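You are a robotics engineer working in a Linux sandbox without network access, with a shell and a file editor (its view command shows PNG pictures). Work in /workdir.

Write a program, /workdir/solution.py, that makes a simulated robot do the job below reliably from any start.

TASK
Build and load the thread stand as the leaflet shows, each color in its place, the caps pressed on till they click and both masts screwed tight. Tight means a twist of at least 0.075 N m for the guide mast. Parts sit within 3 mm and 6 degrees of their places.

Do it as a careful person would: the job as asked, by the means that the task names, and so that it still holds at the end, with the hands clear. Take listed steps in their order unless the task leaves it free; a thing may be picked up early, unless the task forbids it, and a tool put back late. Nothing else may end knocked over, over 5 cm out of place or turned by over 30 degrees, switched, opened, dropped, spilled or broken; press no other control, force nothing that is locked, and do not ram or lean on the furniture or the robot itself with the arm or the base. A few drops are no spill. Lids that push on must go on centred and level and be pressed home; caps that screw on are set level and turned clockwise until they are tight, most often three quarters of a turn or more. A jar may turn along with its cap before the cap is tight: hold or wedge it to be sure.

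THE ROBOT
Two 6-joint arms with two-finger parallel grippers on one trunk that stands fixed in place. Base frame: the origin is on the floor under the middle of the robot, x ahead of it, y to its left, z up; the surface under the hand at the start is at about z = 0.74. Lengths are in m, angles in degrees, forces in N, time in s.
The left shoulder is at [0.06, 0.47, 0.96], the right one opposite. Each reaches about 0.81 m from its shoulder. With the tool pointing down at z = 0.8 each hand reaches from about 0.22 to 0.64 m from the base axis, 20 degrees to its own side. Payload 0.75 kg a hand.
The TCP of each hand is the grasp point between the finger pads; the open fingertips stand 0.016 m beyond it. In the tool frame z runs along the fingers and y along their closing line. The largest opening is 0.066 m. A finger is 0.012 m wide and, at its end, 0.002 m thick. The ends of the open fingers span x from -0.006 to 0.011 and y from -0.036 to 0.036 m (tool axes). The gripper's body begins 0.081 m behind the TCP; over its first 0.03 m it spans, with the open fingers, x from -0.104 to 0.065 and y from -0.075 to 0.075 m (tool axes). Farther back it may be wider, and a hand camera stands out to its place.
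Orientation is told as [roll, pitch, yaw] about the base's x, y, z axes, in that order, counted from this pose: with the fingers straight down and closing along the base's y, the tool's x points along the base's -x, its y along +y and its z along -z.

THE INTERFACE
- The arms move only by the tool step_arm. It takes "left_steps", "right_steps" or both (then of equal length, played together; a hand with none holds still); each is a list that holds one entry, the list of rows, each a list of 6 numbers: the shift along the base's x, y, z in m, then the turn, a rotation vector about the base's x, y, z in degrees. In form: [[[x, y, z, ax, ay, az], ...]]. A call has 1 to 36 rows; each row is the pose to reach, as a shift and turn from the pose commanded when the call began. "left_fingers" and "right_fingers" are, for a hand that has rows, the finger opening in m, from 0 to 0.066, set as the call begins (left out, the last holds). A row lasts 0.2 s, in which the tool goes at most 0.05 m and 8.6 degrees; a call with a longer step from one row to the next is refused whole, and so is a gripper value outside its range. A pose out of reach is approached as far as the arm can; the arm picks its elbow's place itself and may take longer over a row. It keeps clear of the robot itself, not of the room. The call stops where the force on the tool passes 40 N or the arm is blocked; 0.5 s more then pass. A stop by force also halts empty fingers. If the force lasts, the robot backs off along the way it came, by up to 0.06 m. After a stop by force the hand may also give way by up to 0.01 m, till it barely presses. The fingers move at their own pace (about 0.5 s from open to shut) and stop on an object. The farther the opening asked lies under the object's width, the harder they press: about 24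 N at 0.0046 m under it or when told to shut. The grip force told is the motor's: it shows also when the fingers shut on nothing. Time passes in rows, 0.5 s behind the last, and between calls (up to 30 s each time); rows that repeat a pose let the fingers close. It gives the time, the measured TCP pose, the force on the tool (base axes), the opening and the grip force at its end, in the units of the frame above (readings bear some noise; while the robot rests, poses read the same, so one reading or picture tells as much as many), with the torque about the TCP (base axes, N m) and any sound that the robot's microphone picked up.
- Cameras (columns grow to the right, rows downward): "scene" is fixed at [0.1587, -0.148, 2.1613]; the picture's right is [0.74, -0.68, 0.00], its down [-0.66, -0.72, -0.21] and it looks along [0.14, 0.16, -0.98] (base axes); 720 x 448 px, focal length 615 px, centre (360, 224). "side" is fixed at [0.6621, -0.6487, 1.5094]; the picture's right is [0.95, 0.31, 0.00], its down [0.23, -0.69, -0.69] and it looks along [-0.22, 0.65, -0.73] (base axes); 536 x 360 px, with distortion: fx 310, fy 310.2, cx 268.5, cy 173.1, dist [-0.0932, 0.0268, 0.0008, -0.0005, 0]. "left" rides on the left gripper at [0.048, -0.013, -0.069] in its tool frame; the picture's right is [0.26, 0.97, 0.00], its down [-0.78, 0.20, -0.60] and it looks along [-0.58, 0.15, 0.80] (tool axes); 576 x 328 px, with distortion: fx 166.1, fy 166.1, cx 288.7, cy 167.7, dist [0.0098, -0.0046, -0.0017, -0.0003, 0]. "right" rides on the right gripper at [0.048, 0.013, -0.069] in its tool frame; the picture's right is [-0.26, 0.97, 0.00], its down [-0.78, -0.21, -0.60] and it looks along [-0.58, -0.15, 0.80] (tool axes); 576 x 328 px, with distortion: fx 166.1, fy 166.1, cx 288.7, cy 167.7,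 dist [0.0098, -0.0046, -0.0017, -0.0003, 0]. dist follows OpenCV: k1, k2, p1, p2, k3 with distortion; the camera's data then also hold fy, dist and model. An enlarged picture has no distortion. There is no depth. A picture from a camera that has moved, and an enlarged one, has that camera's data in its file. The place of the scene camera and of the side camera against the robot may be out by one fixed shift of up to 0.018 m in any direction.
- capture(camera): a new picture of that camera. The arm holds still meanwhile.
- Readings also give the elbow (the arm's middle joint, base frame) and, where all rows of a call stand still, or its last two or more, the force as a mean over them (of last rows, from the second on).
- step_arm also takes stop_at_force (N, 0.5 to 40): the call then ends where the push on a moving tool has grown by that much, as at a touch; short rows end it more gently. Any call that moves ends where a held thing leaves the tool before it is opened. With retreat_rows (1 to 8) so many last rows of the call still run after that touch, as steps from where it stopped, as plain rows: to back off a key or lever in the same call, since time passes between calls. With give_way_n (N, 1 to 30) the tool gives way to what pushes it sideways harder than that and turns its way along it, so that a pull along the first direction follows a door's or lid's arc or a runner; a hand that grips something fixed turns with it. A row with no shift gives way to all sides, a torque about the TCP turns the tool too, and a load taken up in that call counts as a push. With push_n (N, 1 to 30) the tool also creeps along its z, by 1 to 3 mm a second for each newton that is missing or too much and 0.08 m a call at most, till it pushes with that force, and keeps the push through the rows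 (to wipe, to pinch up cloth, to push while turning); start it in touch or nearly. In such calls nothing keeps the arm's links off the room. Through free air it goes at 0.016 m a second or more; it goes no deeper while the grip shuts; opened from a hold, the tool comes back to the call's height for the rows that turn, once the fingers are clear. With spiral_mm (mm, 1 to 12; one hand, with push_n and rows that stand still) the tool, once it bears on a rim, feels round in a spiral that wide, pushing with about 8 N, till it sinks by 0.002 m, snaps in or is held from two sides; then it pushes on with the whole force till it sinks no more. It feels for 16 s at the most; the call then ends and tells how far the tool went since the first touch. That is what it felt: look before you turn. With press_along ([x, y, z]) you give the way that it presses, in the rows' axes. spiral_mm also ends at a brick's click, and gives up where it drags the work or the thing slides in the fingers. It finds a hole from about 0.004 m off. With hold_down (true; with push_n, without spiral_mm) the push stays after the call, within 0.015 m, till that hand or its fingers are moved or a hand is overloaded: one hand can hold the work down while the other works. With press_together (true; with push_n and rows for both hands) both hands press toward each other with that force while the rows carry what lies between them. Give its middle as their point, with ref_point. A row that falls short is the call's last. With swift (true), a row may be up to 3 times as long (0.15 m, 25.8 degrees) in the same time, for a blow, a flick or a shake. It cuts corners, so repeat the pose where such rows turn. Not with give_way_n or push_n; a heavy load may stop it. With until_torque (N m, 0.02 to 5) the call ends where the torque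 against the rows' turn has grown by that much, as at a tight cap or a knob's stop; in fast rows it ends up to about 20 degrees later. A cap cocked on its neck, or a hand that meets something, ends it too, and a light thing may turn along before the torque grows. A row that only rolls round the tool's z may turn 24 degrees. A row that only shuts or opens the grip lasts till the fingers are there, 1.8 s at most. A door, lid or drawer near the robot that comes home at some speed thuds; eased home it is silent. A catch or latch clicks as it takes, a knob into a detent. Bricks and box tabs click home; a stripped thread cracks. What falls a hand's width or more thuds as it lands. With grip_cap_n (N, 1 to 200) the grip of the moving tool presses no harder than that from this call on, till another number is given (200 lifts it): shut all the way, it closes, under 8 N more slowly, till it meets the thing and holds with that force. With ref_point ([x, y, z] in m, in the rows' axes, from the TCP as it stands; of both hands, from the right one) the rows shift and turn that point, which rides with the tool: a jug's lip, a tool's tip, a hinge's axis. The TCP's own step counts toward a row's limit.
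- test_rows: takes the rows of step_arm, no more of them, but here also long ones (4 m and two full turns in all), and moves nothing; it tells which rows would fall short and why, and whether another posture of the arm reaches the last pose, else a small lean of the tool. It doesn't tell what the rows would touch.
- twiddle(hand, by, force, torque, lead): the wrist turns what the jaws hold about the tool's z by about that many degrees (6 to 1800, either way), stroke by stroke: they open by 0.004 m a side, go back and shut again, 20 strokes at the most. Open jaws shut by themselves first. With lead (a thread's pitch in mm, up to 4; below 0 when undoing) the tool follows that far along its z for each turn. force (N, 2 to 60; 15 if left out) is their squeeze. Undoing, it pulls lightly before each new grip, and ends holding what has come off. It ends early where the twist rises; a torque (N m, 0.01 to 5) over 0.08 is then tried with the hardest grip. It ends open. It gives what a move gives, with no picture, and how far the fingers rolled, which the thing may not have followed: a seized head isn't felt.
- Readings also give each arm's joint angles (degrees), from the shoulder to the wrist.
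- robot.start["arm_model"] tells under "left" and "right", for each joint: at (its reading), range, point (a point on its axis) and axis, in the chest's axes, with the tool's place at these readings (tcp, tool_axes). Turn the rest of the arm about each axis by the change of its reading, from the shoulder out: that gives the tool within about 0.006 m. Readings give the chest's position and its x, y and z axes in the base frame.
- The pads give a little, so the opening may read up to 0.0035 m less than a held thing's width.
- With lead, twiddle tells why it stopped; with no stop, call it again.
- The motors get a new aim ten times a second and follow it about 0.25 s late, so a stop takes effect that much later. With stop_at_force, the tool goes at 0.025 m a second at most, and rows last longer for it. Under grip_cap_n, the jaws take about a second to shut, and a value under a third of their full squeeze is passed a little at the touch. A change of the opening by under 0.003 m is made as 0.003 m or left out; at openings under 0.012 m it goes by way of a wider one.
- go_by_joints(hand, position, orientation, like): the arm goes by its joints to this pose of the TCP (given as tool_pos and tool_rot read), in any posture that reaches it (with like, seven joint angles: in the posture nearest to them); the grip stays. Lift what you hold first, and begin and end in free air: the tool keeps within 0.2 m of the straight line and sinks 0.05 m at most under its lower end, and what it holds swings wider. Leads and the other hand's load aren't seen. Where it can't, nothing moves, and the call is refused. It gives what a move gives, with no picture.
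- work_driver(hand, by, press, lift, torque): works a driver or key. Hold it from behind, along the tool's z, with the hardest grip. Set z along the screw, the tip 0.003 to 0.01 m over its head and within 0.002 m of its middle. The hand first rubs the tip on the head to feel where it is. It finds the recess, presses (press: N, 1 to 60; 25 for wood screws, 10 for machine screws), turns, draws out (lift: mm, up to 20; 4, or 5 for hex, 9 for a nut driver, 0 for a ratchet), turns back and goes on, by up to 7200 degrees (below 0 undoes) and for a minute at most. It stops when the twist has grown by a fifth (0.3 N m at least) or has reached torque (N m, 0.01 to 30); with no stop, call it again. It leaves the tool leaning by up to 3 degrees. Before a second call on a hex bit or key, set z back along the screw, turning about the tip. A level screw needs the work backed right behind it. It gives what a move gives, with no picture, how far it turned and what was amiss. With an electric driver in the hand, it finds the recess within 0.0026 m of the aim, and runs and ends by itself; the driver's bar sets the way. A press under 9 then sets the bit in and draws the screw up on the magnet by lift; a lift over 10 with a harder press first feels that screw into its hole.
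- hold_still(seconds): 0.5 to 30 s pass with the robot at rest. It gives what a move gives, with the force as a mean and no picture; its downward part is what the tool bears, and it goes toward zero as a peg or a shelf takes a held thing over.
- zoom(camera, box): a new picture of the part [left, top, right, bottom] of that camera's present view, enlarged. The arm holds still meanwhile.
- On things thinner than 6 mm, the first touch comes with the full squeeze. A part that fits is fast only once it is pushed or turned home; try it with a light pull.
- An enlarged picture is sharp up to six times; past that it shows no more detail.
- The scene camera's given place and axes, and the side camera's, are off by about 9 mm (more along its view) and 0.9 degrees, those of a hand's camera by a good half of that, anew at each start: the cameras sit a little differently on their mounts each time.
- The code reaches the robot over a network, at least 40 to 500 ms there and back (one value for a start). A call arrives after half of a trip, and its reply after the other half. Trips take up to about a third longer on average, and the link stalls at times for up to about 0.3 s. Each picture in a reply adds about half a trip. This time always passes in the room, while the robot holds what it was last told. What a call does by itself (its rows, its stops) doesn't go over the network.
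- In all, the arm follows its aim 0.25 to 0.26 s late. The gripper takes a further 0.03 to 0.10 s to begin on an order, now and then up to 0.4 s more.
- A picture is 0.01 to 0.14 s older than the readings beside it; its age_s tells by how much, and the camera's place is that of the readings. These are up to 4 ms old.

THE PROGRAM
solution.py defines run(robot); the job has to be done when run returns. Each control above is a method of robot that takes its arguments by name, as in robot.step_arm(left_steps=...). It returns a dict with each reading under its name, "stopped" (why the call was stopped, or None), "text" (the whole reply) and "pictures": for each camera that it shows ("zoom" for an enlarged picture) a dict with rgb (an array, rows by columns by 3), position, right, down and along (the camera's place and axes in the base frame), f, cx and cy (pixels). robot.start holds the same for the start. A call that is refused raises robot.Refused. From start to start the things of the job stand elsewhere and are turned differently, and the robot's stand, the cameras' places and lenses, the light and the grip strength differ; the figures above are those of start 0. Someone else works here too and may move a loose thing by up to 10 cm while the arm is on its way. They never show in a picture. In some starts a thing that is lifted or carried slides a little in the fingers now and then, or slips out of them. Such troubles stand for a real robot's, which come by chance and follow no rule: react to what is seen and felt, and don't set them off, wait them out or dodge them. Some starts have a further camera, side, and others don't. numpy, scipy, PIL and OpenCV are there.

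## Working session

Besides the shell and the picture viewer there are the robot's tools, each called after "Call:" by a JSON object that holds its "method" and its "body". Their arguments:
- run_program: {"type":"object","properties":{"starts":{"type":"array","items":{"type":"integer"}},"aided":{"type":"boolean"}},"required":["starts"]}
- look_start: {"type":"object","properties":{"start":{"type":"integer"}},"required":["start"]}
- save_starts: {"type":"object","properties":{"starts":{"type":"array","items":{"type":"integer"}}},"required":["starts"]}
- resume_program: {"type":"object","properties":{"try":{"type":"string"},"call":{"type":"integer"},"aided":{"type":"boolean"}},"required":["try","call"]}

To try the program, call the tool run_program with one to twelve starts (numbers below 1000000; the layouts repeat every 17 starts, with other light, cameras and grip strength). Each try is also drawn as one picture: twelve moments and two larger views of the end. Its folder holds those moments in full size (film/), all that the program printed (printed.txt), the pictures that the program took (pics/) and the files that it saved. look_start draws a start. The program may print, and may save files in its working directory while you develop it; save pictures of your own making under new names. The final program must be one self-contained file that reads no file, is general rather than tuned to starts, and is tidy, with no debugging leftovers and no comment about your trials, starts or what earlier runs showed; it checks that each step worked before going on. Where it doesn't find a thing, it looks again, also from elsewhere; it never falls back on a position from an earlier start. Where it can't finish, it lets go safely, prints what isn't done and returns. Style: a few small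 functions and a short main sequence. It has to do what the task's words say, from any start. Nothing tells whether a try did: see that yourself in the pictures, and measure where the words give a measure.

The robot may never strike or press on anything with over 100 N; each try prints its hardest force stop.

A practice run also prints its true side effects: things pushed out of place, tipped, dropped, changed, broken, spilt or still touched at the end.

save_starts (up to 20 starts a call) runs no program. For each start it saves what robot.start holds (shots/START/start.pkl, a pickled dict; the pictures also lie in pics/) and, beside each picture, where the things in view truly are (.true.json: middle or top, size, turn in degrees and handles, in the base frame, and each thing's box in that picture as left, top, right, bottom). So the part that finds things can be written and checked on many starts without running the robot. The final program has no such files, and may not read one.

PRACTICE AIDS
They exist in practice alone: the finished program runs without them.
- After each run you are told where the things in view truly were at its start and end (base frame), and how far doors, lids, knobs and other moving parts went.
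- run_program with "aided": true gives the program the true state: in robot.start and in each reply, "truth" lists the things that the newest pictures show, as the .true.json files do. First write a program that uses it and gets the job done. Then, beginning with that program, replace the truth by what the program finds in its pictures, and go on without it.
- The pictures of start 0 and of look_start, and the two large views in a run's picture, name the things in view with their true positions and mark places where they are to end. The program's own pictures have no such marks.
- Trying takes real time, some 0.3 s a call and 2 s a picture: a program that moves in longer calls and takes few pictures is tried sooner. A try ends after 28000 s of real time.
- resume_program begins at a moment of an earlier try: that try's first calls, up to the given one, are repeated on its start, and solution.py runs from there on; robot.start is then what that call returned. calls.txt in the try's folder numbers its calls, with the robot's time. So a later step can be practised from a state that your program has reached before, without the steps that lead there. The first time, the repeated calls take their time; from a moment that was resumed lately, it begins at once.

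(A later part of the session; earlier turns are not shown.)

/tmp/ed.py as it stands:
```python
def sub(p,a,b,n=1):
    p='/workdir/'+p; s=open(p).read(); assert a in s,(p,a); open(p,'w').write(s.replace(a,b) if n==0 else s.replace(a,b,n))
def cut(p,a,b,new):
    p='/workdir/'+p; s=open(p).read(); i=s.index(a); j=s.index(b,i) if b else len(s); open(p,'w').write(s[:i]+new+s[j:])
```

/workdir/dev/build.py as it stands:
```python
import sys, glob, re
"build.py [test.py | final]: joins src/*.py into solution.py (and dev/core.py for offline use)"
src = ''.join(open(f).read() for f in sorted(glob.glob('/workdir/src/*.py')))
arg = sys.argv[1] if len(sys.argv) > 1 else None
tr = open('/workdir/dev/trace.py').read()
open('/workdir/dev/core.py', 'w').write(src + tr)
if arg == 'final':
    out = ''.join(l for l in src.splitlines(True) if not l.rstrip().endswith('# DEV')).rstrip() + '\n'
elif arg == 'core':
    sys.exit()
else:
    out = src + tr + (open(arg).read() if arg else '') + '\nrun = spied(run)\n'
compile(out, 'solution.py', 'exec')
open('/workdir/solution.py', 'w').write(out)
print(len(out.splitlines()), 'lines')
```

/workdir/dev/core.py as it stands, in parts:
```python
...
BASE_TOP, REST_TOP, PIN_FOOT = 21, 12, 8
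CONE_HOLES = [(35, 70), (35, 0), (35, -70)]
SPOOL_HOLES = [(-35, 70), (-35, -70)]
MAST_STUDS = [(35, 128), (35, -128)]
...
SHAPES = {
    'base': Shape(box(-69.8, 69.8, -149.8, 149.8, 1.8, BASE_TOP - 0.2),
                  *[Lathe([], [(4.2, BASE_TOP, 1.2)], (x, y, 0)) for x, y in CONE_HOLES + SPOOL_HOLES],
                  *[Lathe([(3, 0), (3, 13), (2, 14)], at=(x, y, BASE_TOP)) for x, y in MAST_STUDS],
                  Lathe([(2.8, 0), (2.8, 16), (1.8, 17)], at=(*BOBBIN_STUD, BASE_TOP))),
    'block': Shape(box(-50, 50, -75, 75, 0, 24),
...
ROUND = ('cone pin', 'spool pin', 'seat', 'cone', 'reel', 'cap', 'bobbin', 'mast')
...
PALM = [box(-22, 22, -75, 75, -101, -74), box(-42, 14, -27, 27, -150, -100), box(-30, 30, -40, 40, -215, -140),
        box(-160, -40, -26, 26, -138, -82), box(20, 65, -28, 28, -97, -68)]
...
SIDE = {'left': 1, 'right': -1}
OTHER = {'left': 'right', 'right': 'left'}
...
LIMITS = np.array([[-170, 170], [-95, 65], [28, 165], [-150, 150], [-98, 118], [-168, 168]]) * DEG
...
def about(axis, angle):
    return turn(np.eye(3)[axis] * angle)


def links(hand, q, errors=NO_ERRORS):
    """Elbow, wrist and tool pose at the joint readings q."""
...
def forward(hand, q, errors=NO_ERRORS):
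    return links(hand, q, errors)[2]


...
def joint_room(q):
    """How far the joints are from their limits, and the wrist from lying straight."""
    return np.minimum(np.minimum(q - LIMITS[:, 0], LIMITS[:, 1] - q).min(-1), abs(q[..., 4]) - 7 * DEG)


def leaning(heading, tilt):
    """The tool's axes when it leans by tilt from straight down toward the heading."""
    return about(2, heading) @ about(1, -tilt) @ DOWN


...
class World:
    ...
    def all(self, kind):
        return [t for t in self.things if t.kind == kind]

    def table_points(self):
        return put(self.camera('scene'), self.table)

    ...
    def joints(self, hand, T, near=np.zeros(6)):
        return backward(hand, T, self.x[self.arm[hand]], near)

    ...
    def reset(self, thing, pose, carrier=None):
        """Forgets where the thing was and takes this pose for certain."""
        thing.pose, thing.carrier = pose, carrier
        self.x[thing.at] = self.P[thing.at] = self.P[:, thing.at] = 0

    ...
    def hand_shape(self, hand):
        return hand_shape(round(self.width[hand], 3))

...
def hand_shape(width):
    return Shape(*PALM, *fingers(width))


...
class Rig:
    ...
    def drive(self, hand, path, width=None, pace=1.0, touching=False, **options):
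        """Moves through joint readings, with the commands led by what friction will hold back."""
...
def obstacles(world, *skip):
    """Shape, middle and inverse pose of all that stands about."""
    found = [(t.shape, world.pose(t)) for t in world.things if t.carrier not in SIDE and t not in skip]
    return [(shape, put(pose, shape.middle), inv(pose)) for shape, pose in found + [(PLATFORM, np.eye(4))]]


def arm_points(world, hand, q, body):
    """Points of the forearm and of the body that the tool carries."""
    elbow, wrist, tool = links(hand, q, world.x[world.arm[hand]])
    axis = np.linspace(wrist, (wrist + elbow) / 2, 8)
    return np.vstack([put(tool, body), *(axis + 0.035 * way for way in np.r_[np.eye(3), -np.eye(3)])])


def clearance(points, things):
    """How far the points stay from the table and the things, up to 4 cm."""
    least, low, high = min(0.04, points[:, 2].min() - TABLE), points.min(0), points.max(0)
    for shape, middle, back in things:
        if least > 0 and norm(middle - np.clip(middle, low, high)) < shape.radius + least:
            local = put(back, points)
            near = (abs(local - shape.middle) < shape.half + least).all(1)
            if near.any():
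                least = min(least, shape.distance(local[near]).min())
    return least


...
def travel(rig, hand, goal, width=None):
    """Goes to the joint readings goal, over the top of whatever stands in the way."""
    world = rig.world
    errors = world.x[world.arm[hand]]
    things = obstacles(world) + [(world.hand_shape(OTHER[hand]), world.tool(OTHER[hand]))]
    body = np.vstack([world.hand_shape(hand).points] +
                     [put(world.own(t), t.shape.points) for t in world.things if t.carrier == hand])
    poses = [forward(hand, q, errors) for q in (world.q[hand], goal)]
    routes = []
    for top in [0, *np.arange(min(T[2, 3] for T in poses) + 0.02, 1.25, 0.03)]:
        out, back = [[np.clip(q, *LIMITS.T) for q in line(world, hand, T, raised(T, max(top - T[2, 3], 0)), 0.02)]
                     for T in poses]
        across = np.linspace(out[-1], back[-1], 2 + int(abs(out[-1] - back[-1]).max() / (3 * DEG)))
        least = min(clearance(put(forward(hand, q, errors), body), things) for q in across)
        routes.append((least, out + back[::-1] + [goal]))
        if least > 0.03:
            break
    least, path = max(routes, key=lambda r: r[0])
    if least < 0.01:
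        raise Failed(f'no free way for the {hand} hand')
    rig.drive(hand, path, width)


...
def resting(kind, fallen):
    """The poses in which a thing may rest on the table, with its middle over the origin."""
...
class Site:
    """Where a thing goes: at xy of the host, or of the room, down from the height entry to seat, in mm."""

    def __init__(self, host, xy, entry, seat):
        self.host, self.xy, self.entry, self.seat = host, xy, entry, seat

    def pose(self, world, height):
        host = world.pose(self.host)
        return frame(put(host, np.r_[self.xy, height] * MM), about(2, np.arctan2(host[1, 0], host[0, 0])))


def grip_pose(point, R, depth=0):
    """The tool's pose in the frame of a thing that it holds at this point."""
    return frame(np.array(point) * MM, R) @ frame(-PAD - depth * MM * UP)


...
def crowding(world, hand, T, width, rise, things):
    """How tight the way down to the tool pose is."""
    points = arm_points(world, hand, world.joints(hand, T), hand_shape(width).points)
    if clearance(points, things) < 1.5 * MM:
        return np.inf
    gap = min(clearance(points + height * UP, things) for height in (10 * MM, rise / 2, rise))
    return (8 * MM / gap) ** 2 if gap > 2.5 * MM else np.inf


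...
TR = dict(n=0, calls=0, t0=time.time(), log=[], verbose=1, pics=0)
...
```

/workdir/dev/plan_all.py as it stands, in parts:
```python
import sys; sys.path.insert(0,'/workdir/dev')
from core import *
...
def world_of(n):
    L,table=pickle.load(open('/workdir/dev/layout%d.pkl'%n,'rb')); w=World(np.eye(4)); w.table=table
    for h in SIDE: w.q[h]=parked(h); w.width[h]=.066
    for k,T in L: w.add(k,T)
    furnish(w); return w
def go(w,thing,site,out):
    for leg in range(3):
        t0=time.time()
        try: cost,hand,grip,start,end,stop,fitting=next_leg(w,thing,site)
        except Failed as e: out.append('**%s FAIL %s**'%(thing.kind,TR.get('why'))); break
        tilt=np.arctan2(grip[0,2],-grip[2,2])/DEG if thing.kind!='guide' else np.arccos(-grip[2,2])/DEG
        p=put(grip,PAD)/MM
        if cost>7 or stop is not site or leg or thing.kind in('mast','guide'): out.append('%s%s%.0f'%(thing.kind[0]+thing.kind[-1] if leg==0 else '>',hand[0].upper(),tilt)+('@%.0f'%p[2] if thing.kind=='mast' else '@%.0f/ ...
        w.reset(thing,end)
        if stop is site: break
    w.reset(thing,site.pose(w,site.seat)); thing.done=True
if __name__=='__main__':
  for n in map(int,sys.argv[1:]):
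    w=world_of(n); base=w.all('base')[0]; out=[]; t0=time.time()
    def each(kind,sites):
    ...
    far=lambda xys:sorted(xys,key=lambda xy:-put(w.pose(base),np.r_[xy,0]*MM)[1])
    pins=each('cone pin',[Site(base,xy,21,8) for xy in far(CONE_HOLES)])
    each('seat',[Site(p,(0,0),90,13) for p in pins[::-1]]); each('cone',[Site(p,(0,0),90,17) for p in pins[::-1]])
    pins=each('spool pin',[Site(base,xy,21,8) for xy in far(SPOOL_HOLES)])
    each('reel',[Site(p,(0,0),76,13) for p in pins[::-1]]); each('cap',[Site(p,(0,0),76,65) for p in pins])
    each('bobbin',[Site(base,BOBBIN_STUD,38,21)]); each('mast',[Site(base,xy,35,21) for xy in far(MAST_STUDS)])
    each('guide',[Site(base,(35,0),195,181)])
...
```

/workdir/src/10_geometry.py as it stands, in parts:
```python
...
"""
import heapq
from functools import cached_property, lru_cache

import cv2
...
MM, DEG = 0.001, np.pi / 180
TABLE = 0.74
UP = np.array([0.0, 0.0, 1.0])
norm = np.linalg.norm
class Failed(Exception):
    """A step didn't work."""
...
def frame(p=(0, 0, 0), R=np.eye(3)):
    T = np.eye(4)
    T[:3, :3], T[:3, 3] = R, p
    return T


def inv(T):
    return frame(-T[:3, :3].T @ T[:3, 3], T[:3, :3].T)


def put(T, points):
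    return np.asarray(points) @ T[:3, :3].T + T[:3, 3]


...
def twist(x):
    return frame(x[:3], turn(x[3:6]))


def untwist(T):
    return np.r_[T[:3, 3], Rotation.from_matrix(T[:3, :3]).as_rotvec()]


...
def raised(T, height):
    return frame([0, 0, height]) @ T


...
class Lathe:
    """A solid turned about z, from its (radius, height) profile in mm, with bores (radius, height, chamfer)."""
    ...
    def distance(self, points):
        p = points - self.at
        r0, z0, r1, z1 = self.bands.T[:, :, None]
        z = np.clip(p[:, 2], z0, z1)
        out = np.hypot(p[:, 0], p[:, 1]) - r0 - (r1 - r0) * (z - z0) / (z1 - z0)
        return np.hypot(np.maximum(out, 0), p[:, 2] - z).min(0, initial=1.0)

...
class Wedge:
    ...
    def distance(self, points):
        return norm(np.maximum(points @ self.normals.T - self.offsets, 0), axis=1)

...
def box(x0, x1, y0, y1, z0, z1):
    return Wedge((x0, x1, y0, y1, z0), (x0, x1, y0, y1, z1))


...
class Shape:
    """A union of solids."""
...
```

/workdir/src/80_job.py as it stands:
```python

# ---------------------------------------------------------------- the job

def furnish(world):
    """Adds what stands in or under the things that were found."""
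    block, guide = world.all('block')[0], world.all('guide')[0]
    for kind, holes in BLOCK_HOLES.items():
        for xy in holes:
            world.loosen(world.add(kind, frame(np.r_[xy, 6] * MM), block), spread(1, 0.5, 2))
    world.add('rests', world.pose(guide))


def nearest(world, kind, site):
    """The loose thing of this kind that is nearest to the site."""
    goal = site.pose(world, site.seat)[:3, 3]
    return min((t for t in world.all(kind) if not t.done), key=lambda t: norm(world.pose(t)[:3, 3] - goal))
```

View /workdir/pics/m2.png

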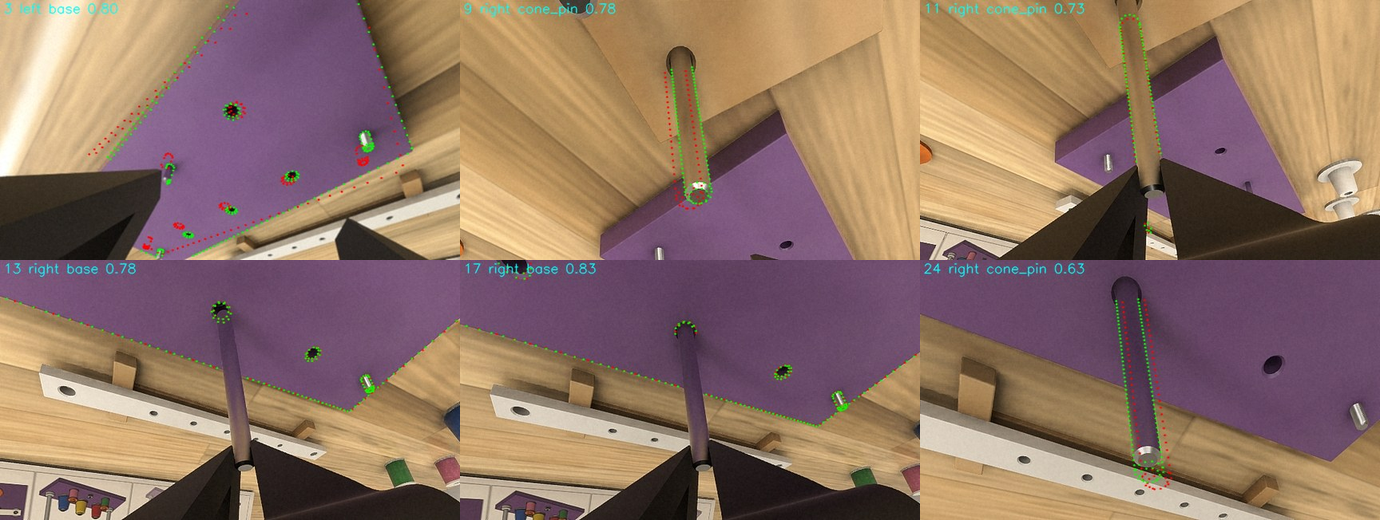

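```bash
cd /workdir; cat > src/65_motion.py <<'EOF'


# ---------------------------------------------------------------- moving without touching anything

PLATFORM = Shape(box(-400, 185, -620, 620, 760, 855),
                 *[Lathe([(120, 850), (85, 950), (85, 1050)], at=(60, 470 * side, 0)) for side in SIDE.values()])
HOVER = 40 * MM


def parked(hand):
    return np.array([-90 * SIDE[hand], -35, 130, 0, 85, 0]) * DEG


def obstacles(world, *skip):
    """Shape, middle and inverse pose of all that stands about."""
    found = [(t.shape, world.pose(t)) for t in world.things if t.carrier not in SIDE and t not in skip]
    return [(shape, put(pose, shape.middle), inv(pose)) for shape, pose in found + [(PLATFORM, np.eye(4))]]


def arm_points(world, hand, q, body):
    """Points of the forearm and of the body that the tool carries."""
    elbow, wrist, tool = links(hand, q, world.x[world.arm[hand]])
    axis = np.linspace(wrist, (wrist + elbow) / 2, 8)
    return np.vstack([put(tool, body), *(axis + 0.035 * way for way in np.r_[np.eye(3), -np.eye(3)])])


def clearance(points, things):
    """How far the points stay from the table and the things, up to 4 cm."""
    least, low, high = min(0.04, points[:, 2].min() - TABLE), points.min(0), points.max(0)
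    for shape, middle, back in things:
        if least > 0 and norm(middle - np.clip(middle, low, high)) < shape.radius + least:
            local = put(back, points)
            near = (abs(local - shape.middle) < shape.half + least).all(1)
            if near.any():
                least = min(least, shape.distance(local[near]).min())
    return least


def line(world, hand, q, T, step=10 * MM):
    """Joint readings along the straight way from the readings q to the tool pose T."""
    start = forward(hand, q, world.x[world.arm[hand]])
    way, path = untwist(inv(start) @ T), [q]
    count = int(max(norm(way[:3]) / step, norm(way[3:]) / (3 * DEG))) + 1
    for i in range(count):
        path.append(world.joints(hand, start @ twist(way * (i + 1) / count), path[-1]))
    return path[1:]


def glide(rig, hand, T, **options):
    return rig.drive(hand, line(rig.world, hand, rig.world.q[hand], T), **options)


def rise(rig, hand, height, **options):
    return glide(rig, hand, raised(rig.world.tool(hand), height), **options)


def travel(rig, hand, goal, width=None):
    """Goes to the joint readings goal, over the top of whatever stands in the way."""
    world, routes = rig.world, []
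    things, ends = obstacles(world), (world.q[hand], goal)
    body = np.vstack([world.hand_shape(hand).points] +
                     [put(world.own(t), t.shape.points) for t in world.things if t.carrier == hand])
    poses = [forward(hand, q, world.x[world.arm[hand]]) for q in ends]
    for top in np.arange(min(T[2, 3] for T in poses), 1.25, 0.03):
        out, back = [np.clip(line(world, hand, q, raised(T, max(top - T[2, 3], 0)), 0.02), *LIMITS.T)
                     for q, T in zip(ends, poses)]
        across = np.linspace(out[-1], back[-1], 2 + int(abs(out[-1] - back[-1]).max() / (3 * DEG)))
        routes.append((min(clearance(arm_points(world, hand, q, body), things) for q in across), [*out, *back[::-1], goal]))
        if routes[-1][0] > 0.03:
            break
    least, path = max(routes, key=lambda route: route[0])
    if least < 0.01:
        raise Failed(f'there is no free way for the {hand} hand')
    rig.drive(hand, path, width)


def park(rig, hand):
    if abs(rig.world.q[hand] - parked(hand)).max() > 10 * DEG:
        travel(rig, hand, parked(hand))


def reach(rig, hand, T, height, width=None):
    """Brings the hand to a height over the tool pose T, with the other one out of the way."""
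    park(rig, OTHER[hand])
    travel(rig, hand, rig.world.joints(hand, raised(T, height), rig.world.joints(hand, T)), width)
EOF
cat > src/70_plan.py <<'EOF'


# ---------------------------------------------------------------- choosing hands, grips and stops

PAD = np.array([4, 0, 9]) * MM
# For each kind: the height at which it is best gripped, its width there, and the opening that passes over it, in mm.
GRIPS = {'cone pin': (66, 8, 24), 'spool pin': (52, 8, 24), 'seat': (21, 20.5, 38), 'cone': (48, 35, 54),
         'reel': (36, 31.5, 50), 'cap': (12, 17, 32), 'bobbin': (9, 20.8, 36), 'mast': (150, 14, 32), 'guide': (6, 22, 36)}

# A hand's grip (the tool's pose in the thing's frame), what it costs so far and would cost more at the thing's goal,
# and the thing's poses, turned to suit the grip, where it is taken and where it is put.
Hold = namedtuple('Hold', 'cost fitting hand grip poses')


class Site:
    """Where a thing goes: at xy of the host, or of the room, down from the height entry to seat, in mm."""

    def __init__(self, host, xy, entry, seat, resting=np.eye(4)):
        self.host, self.xy, self.entry, self.seat, self.resting = host, xy, entry * MM, seat * MM, resting
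        self.depth = self.entry - self.seat

    def pose(self, world, height=0.0, x=None):
        """The pose of a thing that is at this height over its seat."""
        host = world.pose(self.host, x)
        point = put(host, np.r_[np.multiply(self.xy, MM), self.seat + height])
        return frame(point, about(2, np.arctan2(host[1, 0], host[0, 0]))) @ self.resting


def grip_pose(point, R, depth=0):
    """The tool's pose in the frame of a thing that it holds at this point."""
    return frame(np.array(point) * MM, R) @ frame(-PAD - depth * MM * UP)


@lru_cache(None)
def grips(kind, lying):
    """All the holds for a thing of this kind."""
    shape, height = SHAPES[kind], GRIPS[kind][0]
    if kind == 'guide':
        found = [(abs(s) / 100 + abs(roll) / 10 + abs(skew) / 3, (s / 40) ** 2 + abs(roll) + abs(skew),
                  grip_pose([0, s, height], about(1, roll * DEG) @ leaning((90 + skew) * DEG, tilt * DEG), 2))
                 for s in (0, -20, -40, -65, -115, -132) for tilt in (0, 15, 30, 40, 47)
                 for roll in (0, 10, -10, 20, -20, 28, -28) for skew in (0, 7, -7)]
    elif lying:
        found = [(abs(share - 0.4) * 3 + depth / 3 + abs(skew) / 4, 2 + abs(skew) + 40 * (abs(tilt) > 90),
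                  grip_pose([0, 0, share * shape.middle[2] * 2 / MM], about(0, skew * DEG) @ leaning(0, tilt * DEG), depth))
                 for share in (0.25, 0.4, 0.55, 0.7) for tilt in (-75, -60, -52, -45, 65, 75, 90, 105, 120, 130, 138)
                 for depth in (0, 3.5) for skew in (0, 25, -25)]
    else:
        found = [(0, ((tilt - 35) / 35) ** 2, grip_pose([0, 0, height], leaning(0, tilt * DEG)))
                 for tilt in (0, 8, 15, 25, 35, 43, 50, 57, 65, 75)]
    palm = Shape(*PALM).points
    return [Hold(cost, fitting, hand, grip, ()) for cost, fitting, grip in found
            if shape.distance(put(grip, palm)).min() > 3 * MM for hand in SIDE]


@lru_cache(None)
def spins(count):
    return np.array([frame(R=about(2, a)) for a in np.arange(count) * 2 * np.pi / count])


def strains(world, hand, tools, height):
    """How awkward each tool pose is for the arm that comes down to it from this height."""
    low = world.joints(hand, tools)
    high = world.joints(hand, raised(tools, height), low)
    room = np.minimum(joint_room(low), joint_room(high)) * (low[:, 4] * high[:, 4] > 0)
    return np.where(room > 0, (8 * DEG / (room + 2 * DEG)) ** 2 + 0.15 * (low[:, 3] ** 2 + low[:, 5] ** 2), np.inf)


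class Planner:
    """Finds the holds with which a thing can be taken and put."""

    def __init__(self, world, thing):
        self.world, self.thing, self.things = world, thing, obstacles(world, thing)
        self.body = hand_shape(GRIPS[thing.kind][2] * MM).points
        self.turns = spins(48 if thing.kind in ROUND else 2)

    def crowding(self, hand, T, height):
        """How tight the way down to the tool pose is."""
        points = arm_points(self.world, hand, self.world.joints(hand, T), self.body)
        if clearance(points, self.things) < 1.5 * MM:
            return np.inf
        gap = min(clearance(points + z * UP, self.things) for z in (10 * MM, height / 2, height))
        return (8 * MM / gap) ** 2 if gap > 2.5 * MM else np.inf

    def easiest(self, holds, pose, height=HOVER, count=1):
        """The cheapest of the holds for coming down from a height to the thing's pose, or to one that looks the same."""
        poses, queue, found = pose @ self.turns, [], {}
        for hand in {hold.hand for hold in holds}:
            own = [n for n, hold in enumerate(holds) if hold.hand == hand]
            tools = (poses @ np.array([holds[n].grip for n in own])[:, None]).reshape(-1, 4, 4)
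            costs = np.repeat([holds[n].cost for n in own], len(poses)) + 8 * tools[:, 2, 1] ** 2
            costs += strains(self.world, hand, tools, height)
            queue += [(costs[i], own[i // len(poses)], i % len(poses), False) for i in np.flatnonzero(costs < 40)]
        heapq.heapify(queue)
        while queue and len(found) < count and queue[0][0] < 40:
            cost, n, i, checked = heapq.heappop(queue)
            hold = holds[n]
            if checked:
                found.setdefault(n, hold._replace(cost=cost, poses=hold.poses + (poses[i],)))
            elif n not in found:
                heapq.heappush(queue, (cost + self.crowding(hold.hand, poses[i] @ hold.grip, height), n, i, True))
        return list(found.values())

    def fitting(self, holds, site, count=1):
        holds = [hold._replace(cost=hold.cost + hold.fitting) for hold in holds]
        return self.easiest(holds, site.pose(self.world), site.depth + HOVER, count)

    def stops(self, site):
        """Free sites where the thing may rest for a while, the nearest to its goal first."""
        world, kind, table = self.world, self.thing.kind, self.world.table_points()
        if 'pin' in kind:
            found = [Site(world.all('base')[0], xy, BASE_TOP, PIN_FOOT) for xy in CONE_HOLES + SPOOL_HOLES]
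        else:
            ways = [np.eye(4)] if kind in ROUND else spins(24)[:12]
            if kind == 'mast':
                ways += [frame([0, 0, -TABLE]) @ pose for pose in resting(kind, False)[::12]]
            found = [Site(None, p[:2] / MM, TABLE / MM, TABLE / MM, way) for way in ways for p in table
                     if p[0] < 0.62 and abs(p[1]) < 0.5]
        for stop in sorted(found, key=lambda s: norm((s.pose(world) - site.pose(world))[:2, 3])):
            points = put(stop.pose(world), self.thing.shape.points) + stop.depth * UP
            if (norm(points[::20, None, :2] - table[:, :2], axis=2).min(1).max() < 0.04 and
                    all(clearance(points + z * UP, self.things) > 25 * MM for z in (0.026, 0.06)) and
                    (stop.host or clearance(points + 0.0 * UP + 0.026 * UP, self.things) > 0)):
                yield stop

    def next_leg(self, site, held=None):
        """A hold and the site to take the thing to with it: the goal, or a stop from which another hold gets there."""
        world, kind, pose = self.world, self.thing.kind, self.world.pose(self.thing)
        starts = [held] if held else self.easiest(grips(kind, pose[2, 2] < 0.7), pose, count=16)
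        legs = [(hold.cost, hold, site) for hold in self.fitting(starts, site)]
        ends = {lying: self.fitting(grips(kind, lying), site, 8) for lying in {False, kind == 'mast'}
                if not legs or legs[0][0] > 7}
        floor = min([hold.cost for holds in ends.values() for hold in holds], default=np.inf)
        TR['why'] = len(starts), [len(e) for e in ends.values()]  # DEV
        for n, stop in enumerate(self.stops(site) if starts and floor < np.inf else ()):
            if legs and min(leg[0] for leg in legs) < starts[0].cost + floor + 4 + n / 30:
                break
            pose, height = stop.pose(world), stop.depth + HOVER
            for onward in self.easiest(ends[pose[2, 2] < 0.7], pose, height):
                legs += [(hold.cost + onward.cost + 2, hold, stop) for hold in self.easiest(starts, pose, height)]
        if not legs:
            raise Failed(f'no hand can bring the {self.thing} to its place')
        return min(legs, key=lambda leg: leg[0])[1:]
EOF
python3 - <<'EOF'
import sys; sys.path.insert(0,'/tmp')
from ed import *
sub('src/10_geometry.py','import heapq\n','import heapq\nfrom collections import namedtuple\n')
sub('src/80_job.py','site.pose(world, site.seat)','site.pose(world)')
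cut('dev/plan_all.py','def go(','if __name__','''def go(w,thing,site,out):
    for leg in range(3):
        t0=time.time()
        try: hold,stop=Planner(w,thing).next_leg(site)
        except Failed as e: out.append('**%s FAIL %s**'%(thing.kind,TR.get('why'))); break
        cost,hand,grip=hold.cost,hold.hand,hold.grip
        tilt=np.arctan2(grip[0,2],-grip[2,2])/DEG if thing.kind!='guide' else np.arccos(-grip[2,2])/DEG
        if thing.kind!='guide' and grip[1,1]*np.sign(grip[0,2])<0: tilt=-abs(tilt)
        p=put(grip,PAD)/MM
        if cost>7 or stop is not site or leg or thing.kind in('mast','guide'): out.append('%s%s%.0f'%(thing.kind[0]+thing.kind[-1] if leg==0 else '>',hand[0].upper(),tilt)+('@%.0f/%.0f'%(p[2],np.arcsin(grip[2,1])/DEG) if thing.kind=='mast' else '@%.0f/%.0f'%(p[1],np.arcsin(grip[2,1])/DEG) if thing.kind=='guide' else '')+':%.0f'%cost+('(%.0fs)'%(time.time()-t0) if time.time()-t0>3 else ''))
        w.reset(thing,hold.poses[-1])
        if stop is site: break
    w.reset(thing,site.pose(w)); thing.done=True
''')
sub('dev/plan_all.py','BOBBIN_STUD,38,21','BOBBIN_STUD,38,29')
EOF
python3 dev/build.py core; export OMP_NUM_THREADS=1 OPENBLAS_NUM_THREADS=1; (timeout 500 python3 dev/plan_all.py 4 12 13 16 0 1 2 3 > /tmp/a.txt 2>&1 &  timeout 500 python3 dev/plan_all.py 5 6 7 8 9 10 11 14 15 > /tmp/b.txt 2>&1; wait); cat /tmp/a.txt /tmp/b.txt
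```

```text
4 11s **bobbin FAIL (0, [0])** mtR90@70/0:2>L25@150/0:0 mtR75@70/0:3 geL47@-116/0:15
12 28s **bobbin FAIL (1, [8])** mtR90@44/0:8(4s)>L90@70/0:3 mtR75@70/0:3 geR31@-116/-10:24(3s)
13 24s ceL0:0>R35:1 **bobbin FAIL (1, [8])** mtR75@70/0:1>L25@150/0:0 mtR135@41/25:14>R90@70/0:3 geR25@-66/-20:31
16 13s stL57:1>R25:1 ceL65:0>R25:1 ceL35:1>R25:1 mtR120@44/0:2>L75@70/0:4 mtR75@70/0:3 **guide FAIL (0, [8])**
0 28s **bobbin FAIL (1, [8])** mtR75@70/0:3(4s)>L25@150/0:0 mtR75@70/0:3 geL31@-133/10:29(4s)
1 13s ceL65:1>R15:1 ceR65:11 mtR65@96/0:5 mtR75@70/0:3 geR30@-133/0:17
2 26s **bobbin FAIL (1, [8])** mtL120@70/0:1>L90@70/0:3 mtR75@70/0:3 geL40@-133/0:18
3 12s stL8:0>R25:1 ceL15:0>R25:1 mtR-60@96/0:4 mtR75@70/0:3 geL47@-116/0:13
5 13s stL43:1>R15:1 ceL65:1>R15:1 ceL43:1>R15:1 rlL43:1>R15:1 **bobbin FAIL (0, [8])** mtR-45@70/0:4 mtR90@70/0:3 geR30@-41/0:6
6 10s ceL65:0>R15:1 ceL57:11 mtR65@71/0:6 mtR75@70/0:3 geR40@-116/0:12
7 27s **bobbin FAIL (1, [8])** mtR-52@96/0:4>L75@70/0:3 mtR-45@70/0:4 geR40@-133/0:16
8 11s ceL43:2>R15:1 rlL65:1>R15:1 mtR-52@70/0:4 mtR75@70/0:3 geR30@-66/0:8
9 12s ceL35:1>R15:1 mtR-60@96/0:5 mtR75@70/0:3 geR30@-116/0:12
10 14s ceL65:0>R15:1 **bobbin FAIL (0, [8])** mtR65@45/0:12>L25@150/0:0 mtR90@70/0:6 geR30@-133/0:16
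11 29s bnR0:16(17s) mtR120@44/0:2>L65@70/0:3 mtR75@70/0:3 geL31@-116/10:26(3s)
14 15s stL35:1>R15:1 ceL43:2>R15:1 ceL50:1>R15:1 rlL65:1>R15:1 **bobbin FAIL (0, [8])** mtR75@96/0:4 mtR75@70/0:3 geR42@-116/-10:35
15 12s stL8:0>R25:1 mtR-60@96/0:4 mtR75@70/0:3 geR31@-116/-10:24
```

```bash
cd /workdir; python3 - <<'EOF'
import sys; sys.path.insert(0,'/tmp')
from ed import *
sub('src/70_plan.py',"'bobbin': (9,","'bobbin': (10,")
cut('src/70_plan.py',"# A hand's grip","\n\nclass Site","""# A way to hold a thing: its cost so far, its further cost at the goal, the tool's pose in the thing's frame before
# and after the closing fingers have squared the thing, and the tool's poses in the room for taking and putting it.
Hold = namedtuple('Hold', 'cost fitting hand grip squared tools')
""")
cut('src/70_plan.py',"    if kind == 'guide':\n        found","\n\n@lru_cache(None)\ndef spins","""    if kind == 'guide':
        found = [(abs(roll) / 10 + abs(skew) / 3, (s / 60) ** 2, [0, s, height], leaning(90 * DEG, tilt * DEG), 1,
                  about(1, roll * DEG) @ about(2, skew * DEG))
                 for s in (0, -35, -65, -115, -132) for tilt in (0, 15, 30, 40, 47, 53)
                 for roll in (0, 10, -10, 20, -20, 28, -28) for skew in (0, 7, -7)]
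    elif lying:
        found = [(abs(share - 0.4) * 3 + depth / 3 + abs(skew) / 4, 2 + 40 * (abs(tilt) > 90),
                  [0, 0, share * shape.middle[2] * 2 / MM], leaning(0, tilt * DEG), depth, about(0, skew * DEG))
                 for share in (0.25, 0.4, 0.55, 0.7) for tilt in (-75, -60, -52, -45, 65, 75, 90, 105, 120, 130, 138)
                 for depth in (0, 3.5) for skew in (0, 25, -25)]
    else:
        found = [(0, ((tilt - 35) / 35) ** 2, [0, 0, height], leaning(0, tilt * DEG), 0, np.eye(3))
                 for tilt in (0, 8, 15, 25, 35, 43, 50, 57, 65, 75)]
    palm = Shape(*PALM).points
    return [Hold(cost, fitting, hand, grip_pose(point, slant @ R, depth), grip_pose(point, R, depth), ())
            for cost, fitting, point, R, depth, slant in found
            if shape.distance(put(grip_pose(point, R, depth), palm)).min() > 3 * MM for hand in SIDE]
""")
sub('src/70_plan.py',"hold._replace(cost=cost, poses=hold.poses + (poses[i],))","hold._replace(cost=cost, grip=hold.squared, tools=(*hold.tools, poses[i] @ hold.grip))")
sub('src/70_plan.py',"""for z in (0.026, 0.06)) and
                    (stop.host or clearance(points + 0.0 * UP + 0.026 * UP, self.things) > 0)):""","for z in (0.026, 0.06))):")
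sub('src/65_motion.py',"points[:, 2].min() - TABLE)","points[:, 2].min() - TABLE + 2 * MM)")
sub('dev/plan_all.py',"w.reset(thing,hold.poses[-1])","w.reset(thing,hold.tools[-1]@inv(hold.grip)); roll=np.arcsin(hold.tools[0][2,1])/DEG\n        if abs(roll)>3: out[-1:]=[''.join(out[-1:])+'r%.0f'%roll]")
sub('dev/plan_all.py',"'@%.0f/%.0f'%(p[2],np.arcsin(grip[2,1])/DEG)","'@%.0f'%p[2]")
sub('dev/plan_all.py',"'@%.0f/%.0f'%(p[1],np.arcsin(grip[2,1])/DEG)","'@%.0f'%p[1]")
EOF
python3 dev/build.py core; export OMP_NUM_THREADS=1 OPENBLAS_NUM_THREADS=1; (timeout 500 python3 dev/plan_all.py 4 12 13 16 0 1 2 3 > /tmp/a.txt 2>&1 &  timeout 500 python3 dev/plan_all.py 5 6 7 8 9 10 11 14 15 > /tmp/b.txt 2>&1; wait); cat /tmp/a.txt /tmp/b.txt
```

```text
4 13s bnR35:2>R25:3 mtR90@96:6r-7 mtR65@70:3 geL40@-116:7r10
12 13s mtR90@70:7(4s)r-30>L90@70:3r7 mtR75@70:3 geR30@-116:8r-10
13 14s ceL0:0>R35:1 mtR75@70:1>L25@150:0 mtR138@41:11r-30>R90@70:3 geR30@-116:10r-20
16 15s stL57:1>R25:1 ceL65:0>R25:1 ceL35:1>R25:1 mtR120@44:2r7>L75@70:3 mtR75@70:2 **guide FAIL (0, [8])**
0 13s mtR75@70:3(4s)r7>L25@150:0 mtR75@70:3 geL30@-116:9r20
1 13s ceL65:1>R15:1 ceR65:11 mtR65@96:5r7 mtR75@70:3 geR15@-115:7r-10
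2 13s mtL120@70:1>L90@70:3 mtR75@70:3 geR30@-116:9r-20
3 12s stL8:0>R25:1 ceL15:0>R25:1 mtR-60@96:4 mtR75@70:3 geL47@-116:7
5 15s stL43:1>R15:1 ceL65:1>R15:1 ceL43:1>R15:1 rlL43:1>R15:1 mtR-45@70:4r-7 mtR90@70:3 geR15@-65:5r-10
6 10s ceL65:0>R15:1 ceL57:11 mtR75@96:6r7 mtR75@70:3r7 geR40@-116:7
7 11s mtR-45@96:3>L75@70:3 mtR-45@70:4r-7 geR30@-116:7r-10
8 13s ceL43:2>R15:1 rlL65:1>R15:1 mtR-52@70:4 mtR75@70:3 geR30@-66:7
9 12s ceL35:1>R15:1 mtR-60@96:4r-7 mtR75@70:3 geR30@-66:4r-10
10 15s ceL65:0>R15:1 mtR75@71:9r22>L25@150:0 mtR90@70:6r-7 geR30@-116:7r-10
11 13s mtR120@44:2(3s)>L75@70:3 mtR75@70:2 geL30@-116:9r20
14 14s stL35:1>R15:1 ceL43:2>R15:1 ceL50:1>R15:1 rlL65:1>R15:1 mtR75@96:4 mtR75@70:3 geR30@-116:10r-20
15 12s stL8:0>R25:1 mtR-60@96:4 mtR75@70:3 geR30@-116:8r-10
```

```bash
cd /workdir; cat > /tmp/t9.py <<'EOF'
import sys; sys.path.insert(0,'/workdir/dev')
from plan_all import *
w=world_of(16); base=w.all('base')[0]; g=w.all('guide')[0]
w.things=[t for t in w.things if t.kind in('base','guide','rests','block','leaflet','mast')]
for m,xy in zip(w.all('mast'),MAST_STUDS): w.reset(m,Site(base,xy,35,21).pose(w))
for t in w.things: print(t.kind,w.pose(t)[:3,3],np.arctan2(w.pose(t)[1,0],w.pose(t)[0,0])/DEG)
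P=Planner(w,g); names=[t.kind for t in w.things if t is not g]+['plat']
res=[]
for h in grips('guide',False):
  for T in w.pose(g)@P.turns:
    s=strains(w,h.hand,(T@h.grip)[None],HOVER)[0]
    if s<40:
        pts=arm_points(w,h.hand,w.joints(h.hand,T@h.grip),P.body)
        c=[min(sh.distance(put(b,pts)).min()*1e3,99) for sh,m,b in P.things]
        R=(T@h.grip)[:3,:3]
        res.append((min(c),h.hand,put(h.grip,PAD)[1]*1e3,np.arccos(-h.squared[2,2])/DEG,np.arcsin(R[2,1])/DEG,s,dict(zip(names,np.round(c).tolist())),(pts[:,2].min()-TABLE)*1e3))
for r in sorted(res,key=lambda r:-r[0])[:12]: print(r)
EOF
python3 /tmp/t9.py | sed 's/np.float64//g' | cut -c1-260
```

```text
base [ 0.53 -0.12  0.74] -0.693137782082813
leaflet [ 0.8  -0.07  0.74] 11.716642733750124
guide [ 0.66 -0.07  0.75] 3.786320013099831
block [ 0.54 -0.41  0.74] 6.154740046361187
mast [0.56 0.01 0.76] -0.693137782082813
mast [ 0.56 -0.25  0.76] -0.693137782082813
rests [ 0.66 -0.07  0.75] 3.786320013099831
((12.538023181082675), 'right', (-132.0), (0.0), (-27.790800656085082), (5.161653338077069), {'base': 23.0, 'leaflet': 99.0, 'block': 85.0, 'mast': 13.0, 'rests': 14.0, 'plat': 99.0}, (3.1987681572731574))
((9.576308376689568), 'right', (-132.0), (0.0), (-28.01402022931414), (4.937377085626372), {'base': 23.0, 'leaflet': 99.0, 'block': 87.0, 'mast': 10.0, 'rests': 17.0, 'plat': 99.0}, (3.382273005497427))
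((4.927501433878837), 'right', (-132.0), (0.0), (-27.78329037625485), (4.721092783293936), {'base': 21.0, 'leaflet': 99.0, 'block': 90.0, 'mast': 5.0, 'rests': 20.0, 'plat': 99.0}, (3.08141191902489))
((0.0), 'right', (-65.49627307582067), (29.99999999999999), (-27.790800656085082), (4.537436204563915), {'base': 14.0, 'leaflet': 99.0, 'block': 97.0, 'mast': 0.0, 'rests': 6.0, 'plat': 99.0}, (2.0947107037410095))
((0.0), 'right', (-65.6379963683171), (40.00000000000001), (-27.790800656085082), (11.840397443235045), {'base': 7.0, 'leaflet': 99.0, 'block': 88.0, 'mast': 0.0, 'rests': 1.0, 'plat': 99.0}, (2.1312261328725324))
((0.0), 'right', (-115.25881904510253), (14.999999999999995), (-28.01402022931414), (1.8900933343061421), {'base': 22.0, 'leaflet': 99.0, 'block': 82.0, 'mast': 0.0, 'rests': 4.0, 'plat': 99.0}, (2.5308748730714647))
((0.0), 'right', (-115.256889847188), (14.999999999999995), (-27.78329037625485), (2.694690689115296), {'base': 24.0, 'leaflet': 99.0, 'block': 88.0, 'mast': 0.0, 'rests': 7.0, 'plat': 99.0}, (2.7619600226921337))
((0.0), 'right', (-115.256889847188), (14.999999999999995), (-27.790800656085082), (1.4499942214452182), {'base': 18.0, 'leaflet': 99.0, 'block': 79.0, 'mast': 0.0, 'rests': 2.0, 'plat': 99.0}, (2.439809115752256))
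((0.0), 'right', (-115.49627307582067), (29.99999999999999), (-19.862069563448323), (5.353238376985977), {'base': 22.0, 'leaflet': 99.0, 'block': 67.0, 'mast': 0.0, 'rests': 2.0, 'plat': 99.0}, (4.239420012628892))
((0.0), 'right', (-115.5), (29.99999999999999), (-28.01402022931414), (2.446754134144571), {'base': 16.0, 'leaflet': 99.0, 'block': 67.0, 'mast': 0.0, 'rests': 4.0, 'plat': 99.0}, (2.1009937827801695))
((0.0), 'right', (-115.49627307582067), (29.99999999999999), (-27.78329037625485), (5.023224335869092), {'base': 23.0, 'leaflet': 99.0, 'block': 70.0, 'mast': 0.0, 'rests': 7.0, 'plat': 99.0}, (2.223521134157802))
((0.0), 'right', (-115.49627307582067), (29.99999999999999), (-27.790800656085082), (1.7388374026365412), {'base': 13.0, 'leaflet': 99.0, 'block': 58.0, 'mast': 0.0, 'rests': 2.0, 'plat': 99.0}, (2.1184992759026855))
```

```bash
cd /workdir; python3 - <<'EOF'
import sys; sys.path.insert(0,'/tmp')
from ed import *
sub('src/70_plan.py',"for skew in (0, 7, -7)]","for skew in (0, 7, -7, 14, -14, 20, -20)]")
EOF
python3 dev/build.py core; export OMP_NUM_THREADS=1 OPENBLAS_NUM_THREADS=1; python3 /tmp/t9.py | sed 's/np.float64//g' | cut -c1-260 | tail -12;  timeout 500 python3 dev/plan_all.py 16
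```

```text
((12.63355117171007), 'right', (-65.25113101334182), (14.999999999999995), (-27.119700872685964), (8.089024659266189), {'base': 13.0, 'leaflet': 99.0, 'block': 99.0, 'mast': 19.0, 'rests': 14.0, 'plat': 99.0}, (2.4663317592638068))
((12.538023181082675), 'right', (-132.0), (0.0), (-27.790800656085082), (5.161653338077069), {'base': 23.0, 'leaflet': 99.0, 'block': 85.0, 'mast': 13.0, 'rests': 14.0, 'plat': 99.0}, (3.1987681572731574))
((11.830140273536463), 'right', (-132.0), (0.0), (-27.119700872685964), (5.387058745234052), {'base': 21.0, 'leaflet': 99.0, 'block': 85.0, 'mast': 15.0, 'rests': 12.0, 'plat': 99.0}, (3.152850767487725))
((10.721848969737785), 'right', (-65.24321034680169), (14.999999999999995), (-26.201203533194157), (5.137664516850271), {'base': 11.0, 'leaflet': 99.0, 'block': 99.0, 'mast': 22.0, 'rests': 16.0, 'plat': 99.0}, (2.6214686049226277))
((10.083928255427715), 'right', (-132.0), (0.0), (-26.201203533194157), (5.574952311913746), {'base': 20.0, 'leaflet': 99.0, 'block': 86.0, 'mast': 15.0, 'rests': 10.0, 'plat': 99.0}, (3.2277436777865542))
((9.576308376689568), 'right', (-132.0), (0.0), (-28.01402022931414), (4.937377085626372), {'base': 23.0, 'leaflet': 99.0, 'block': 87.0, 'mast': 10.0, 'rests': 17.0, 'plat': 99.0}, (3.382273005497427))
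((4.927501433878837), 'right', (-132.0), (0.0), (-27.78329037625485), (4.721092783293936), {'base': 21.0, 'leaflet': 99.0, 'block': 90.0, 'mast': 5.0, 'rests': 20.0, 'plat': 99.0}, (3.08141191902489))
((1.400737210351304), 'right', (-132.485147863138), (29.99999999999999), (-27.10488319882451), (11.403265085261776), {'base': 28.0, 'leaflet': 99.0, 'block': 54.0, 'mast': 1.0, 'rests': 21.0, 'plat': 99.0}, (2.4923428439770356))
((0.7943504571937049), 'right', (-35.46984631039296), (29.99999999999999), (-26.201203533194157), (4.59602190645841), {'base': 4.0, 'leaflet': 99.0, 'block': 99.0, 'mast': 1.0, 'rests': 31.0, 'plat': 99.0}, (2.4820496327716546))
((0.16353185963169284), 'right', (-35.485147863138), (29.99999999999999), (-27.119700872685964), (9.011532079631726), {'base': 7.0, 'leaflet': 99.0, 'block': 99.0, 'mast': 0.0, 'rests': 28.0, 'plat': 99.0}, (2.2377149314850575))
((0.02305875037196016), 'right', (-132.0), (0.0), (-27.10488319882451), (4.51818419229593), {'base': 19.0, 'leaflet': 99.0, 'block': 91.0, 'mast': 0.0, 'rests': 21.0, 'plat': 99.0}, (2.9251212880752053))
((0.0), 'right', (-35.62369407058202), (40.00000000000001), (-27.119700872685964), (16.16202783682931), {'base': 4.0, 'leaflet': 99.0, 'block': 99.0, 'mast': 0.0, 'rests': 19.0, 'plat': 99.0}, (2.3479219572445365))
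16 13s stL57:1>R25:1 ceL65:0>R25:1 ceL35:1>R25:1 mtR120@44:2r7>L75@70:3 mtR75@70:2 **guide FAIL (0, [8])**
```

```bash
cd /workdir; ls runs/017_start28/film runs/019_start28/film; python3 -c "
from PIL import Image
im=Image.open('runs/017_start28/film.png'); print(im.size)"
```

```text
runs/017_start28/film:
00_0s.png
01_12s.png
02_39s.png
03_54s.png
04_65s.png
05_82s.png
06_94s.png
07_113s.png
08_130s.png
09_146s.png
10_174s.png
11_186s.png

runs/019_start28/film:
00_0s.png
01_6s.png
02_12s.png
03_12s.png
04_18s.png
05_24s.png
06_30s.png
07_36s.png
08_43s.png
09_43s.png
10_49s.png
11_53s.png
(1280, 1000)
```

View /workdir/runs/017_start28/film.png

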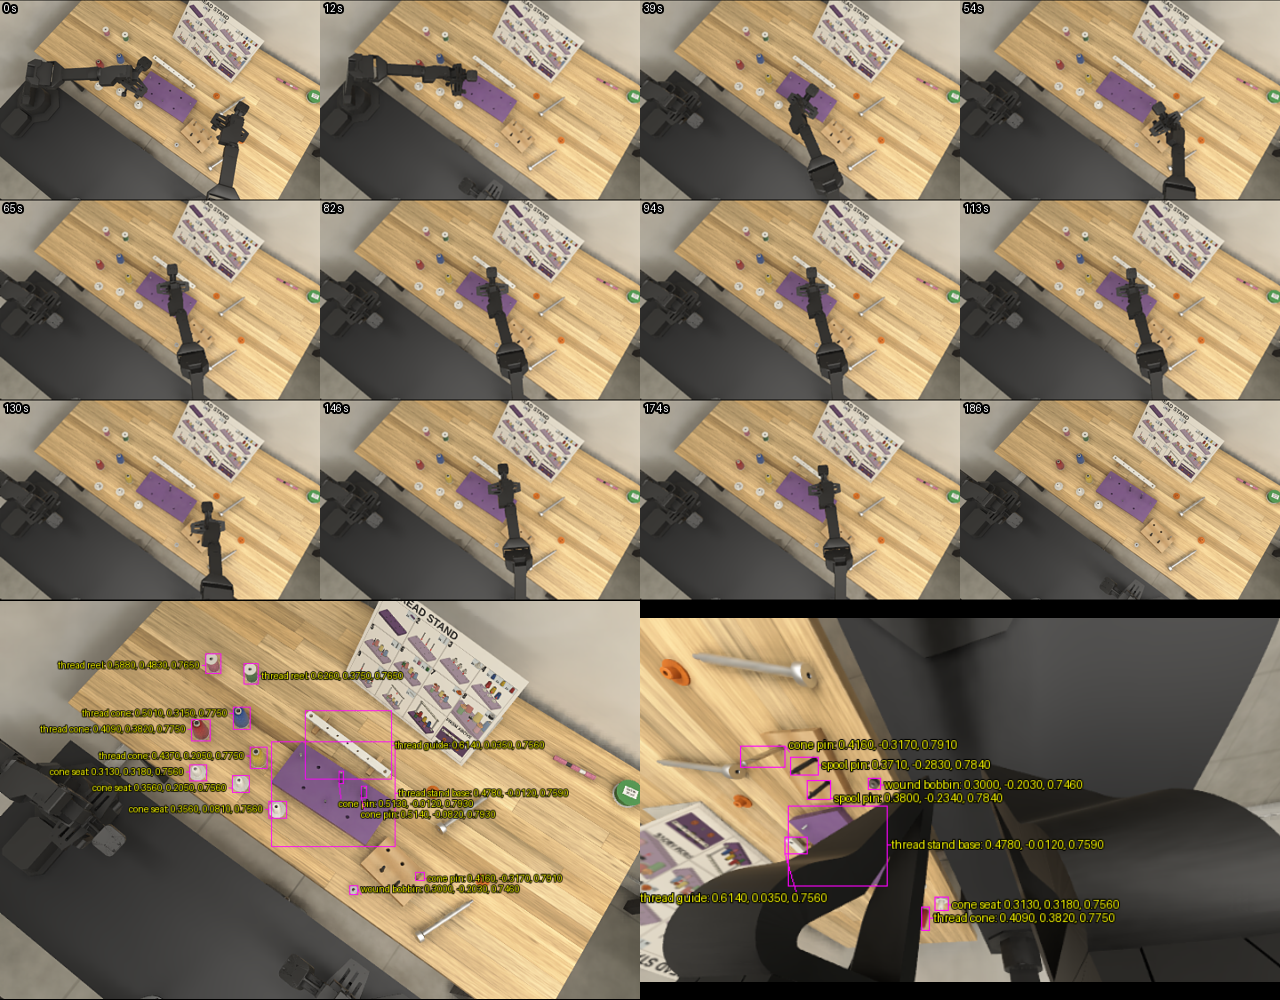

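```bash
cd /workdir; python3 - <<'EOF'
import sys; sys.path.insert(0,'/tmp')
from ed import *
s=open('/tmp/t9.py').read()
s=s.replace("w.things=[t for t in w.things if t.kind in('base','guide','rests','block','leaflet','mast')]","""w.things=[t for t in w.things if t.kind in('base','guide','rests','block','leaflet','mast','cone','cone pin')]
for m,xy in zip(w.all('cone'),CONE_HOLES): w.reset(m,Site(base,xy,35,25).pose(w))
for m,xy in zip(w.all('cone pin'),CONE_HOLES): w.reset(m,Site(base,xy,35,8).pose(w))""").replace("for t in w.things: print","if 0: print").replace("dict(zip(names,np.round(c).tolist()))","[(n,round(x)) for n,x in zip(names,c) if x<15], P.crowding(h.hand,T@h.grip,HOVER), np.arctan2(-R[0,1],R[1,1])/DEG")
open('/tmp/t9.py','w').write(s)
EOF
python3 /tmp/t9.py | sed 's/np.float64//g' | python3 -c "
import sys,re
for l in sys.stdin: print(re.sub(r'(\d+\.\d)\d+',r'\1',l),end='')"
```

```text
((1.4), 'right', (-132.4), (29.9), (-27.1), (11.4), [('mast', 1)], inf, (109.5), (2.4))
((0.0), 'right', (-35.4), (29.9), (-27.1), (9.0), [('base', 7), ('cone', 0), ('cone', 0), ('mast', 0), ('cone pin', 0), ('cone pin', 0)], inf, (78.0), (2.2))
((0.0), 'right', (-35.4), (29.9), (-26.2), (4.5), [('base', 4), ('cone', 0), ('cone', 0), ('mast', 1), ('cone pin', 0), ('cone pin', 0)], inf, (71.3), (2.4))
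((0.0), 'right', (-35.6), (40.0), (-27.1), (16.1), [('base', 4), ('cone', 0), ('cone', 0), ('mast', 0), ('cone pin', 1), ('cone pin', 0)], inf, (78.0), (2.3))
((0.0), 'right', (-35.6), (40.0), (-26.2), (6.3), [('base', 0), ('cone', 0), ('cone', 0), ('mast', 0), ('cone pin', 0), ('cone pin', 0)], inf, (71.3), (2.6))
((0.0), 'right', (-65.2), (14.9), (-27.1), (8.0), [('base', 13), ('cone', 0), ('cone', 4), ('cone pin', 0), ('rests', 14)], inf, (78.0), (2.4))
((0.0), 'right', (-65.2), (14.9), (-26.2), (5.1), [('base', 11), ('cone', 0), ('cone', 5), ('cone pin', 0)], inf, (71.3), (2.6))
((0.0), 'right', (-65.4), (29.9), (-18.7), (5.2), [('base', 11), ('cone', 0), ('cone', 0), ('mast', 0), ('cone pin', 7), ('cone pin', 3), ('rests', 12)], inf, (72.6), (4.5))
((0.0), 'right', (-65.4), (29.9), (-27.7), (4.5), [('base', 14), ('cone', 10), ('cone', 0), ('mast', 0), ('cone pin', 0), ('rests', 6)], inf, (85.8), (2.0))
((0.0), 'right', (-65.4), (29.9), (-27.1), (2.5), [('base', 9), ('cone', 1), ('cone', 0), ('mast', 0), ('cone pin', 0), ('rests', 7)], inf, (78.0), (2.2))
((0.0), 'right', (-65.4), (29.9), (-26.2), (1.9), [('base', 5), ('cone', 0), ('cone', 0), ('mast', 0), ('cone pin', 8), ('cone pin', 1), ('rests', 9)], inf, (71.3), (2.4))
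((0.0), 'right', (-65.6), (40.0), (-18.7), (5.1), [('base', 8), ('cone', 6), ('cone', 0), ('mast', 0), ('cone pin', 0), ('rests', 7)], inf, (72.6), (4.6))
```

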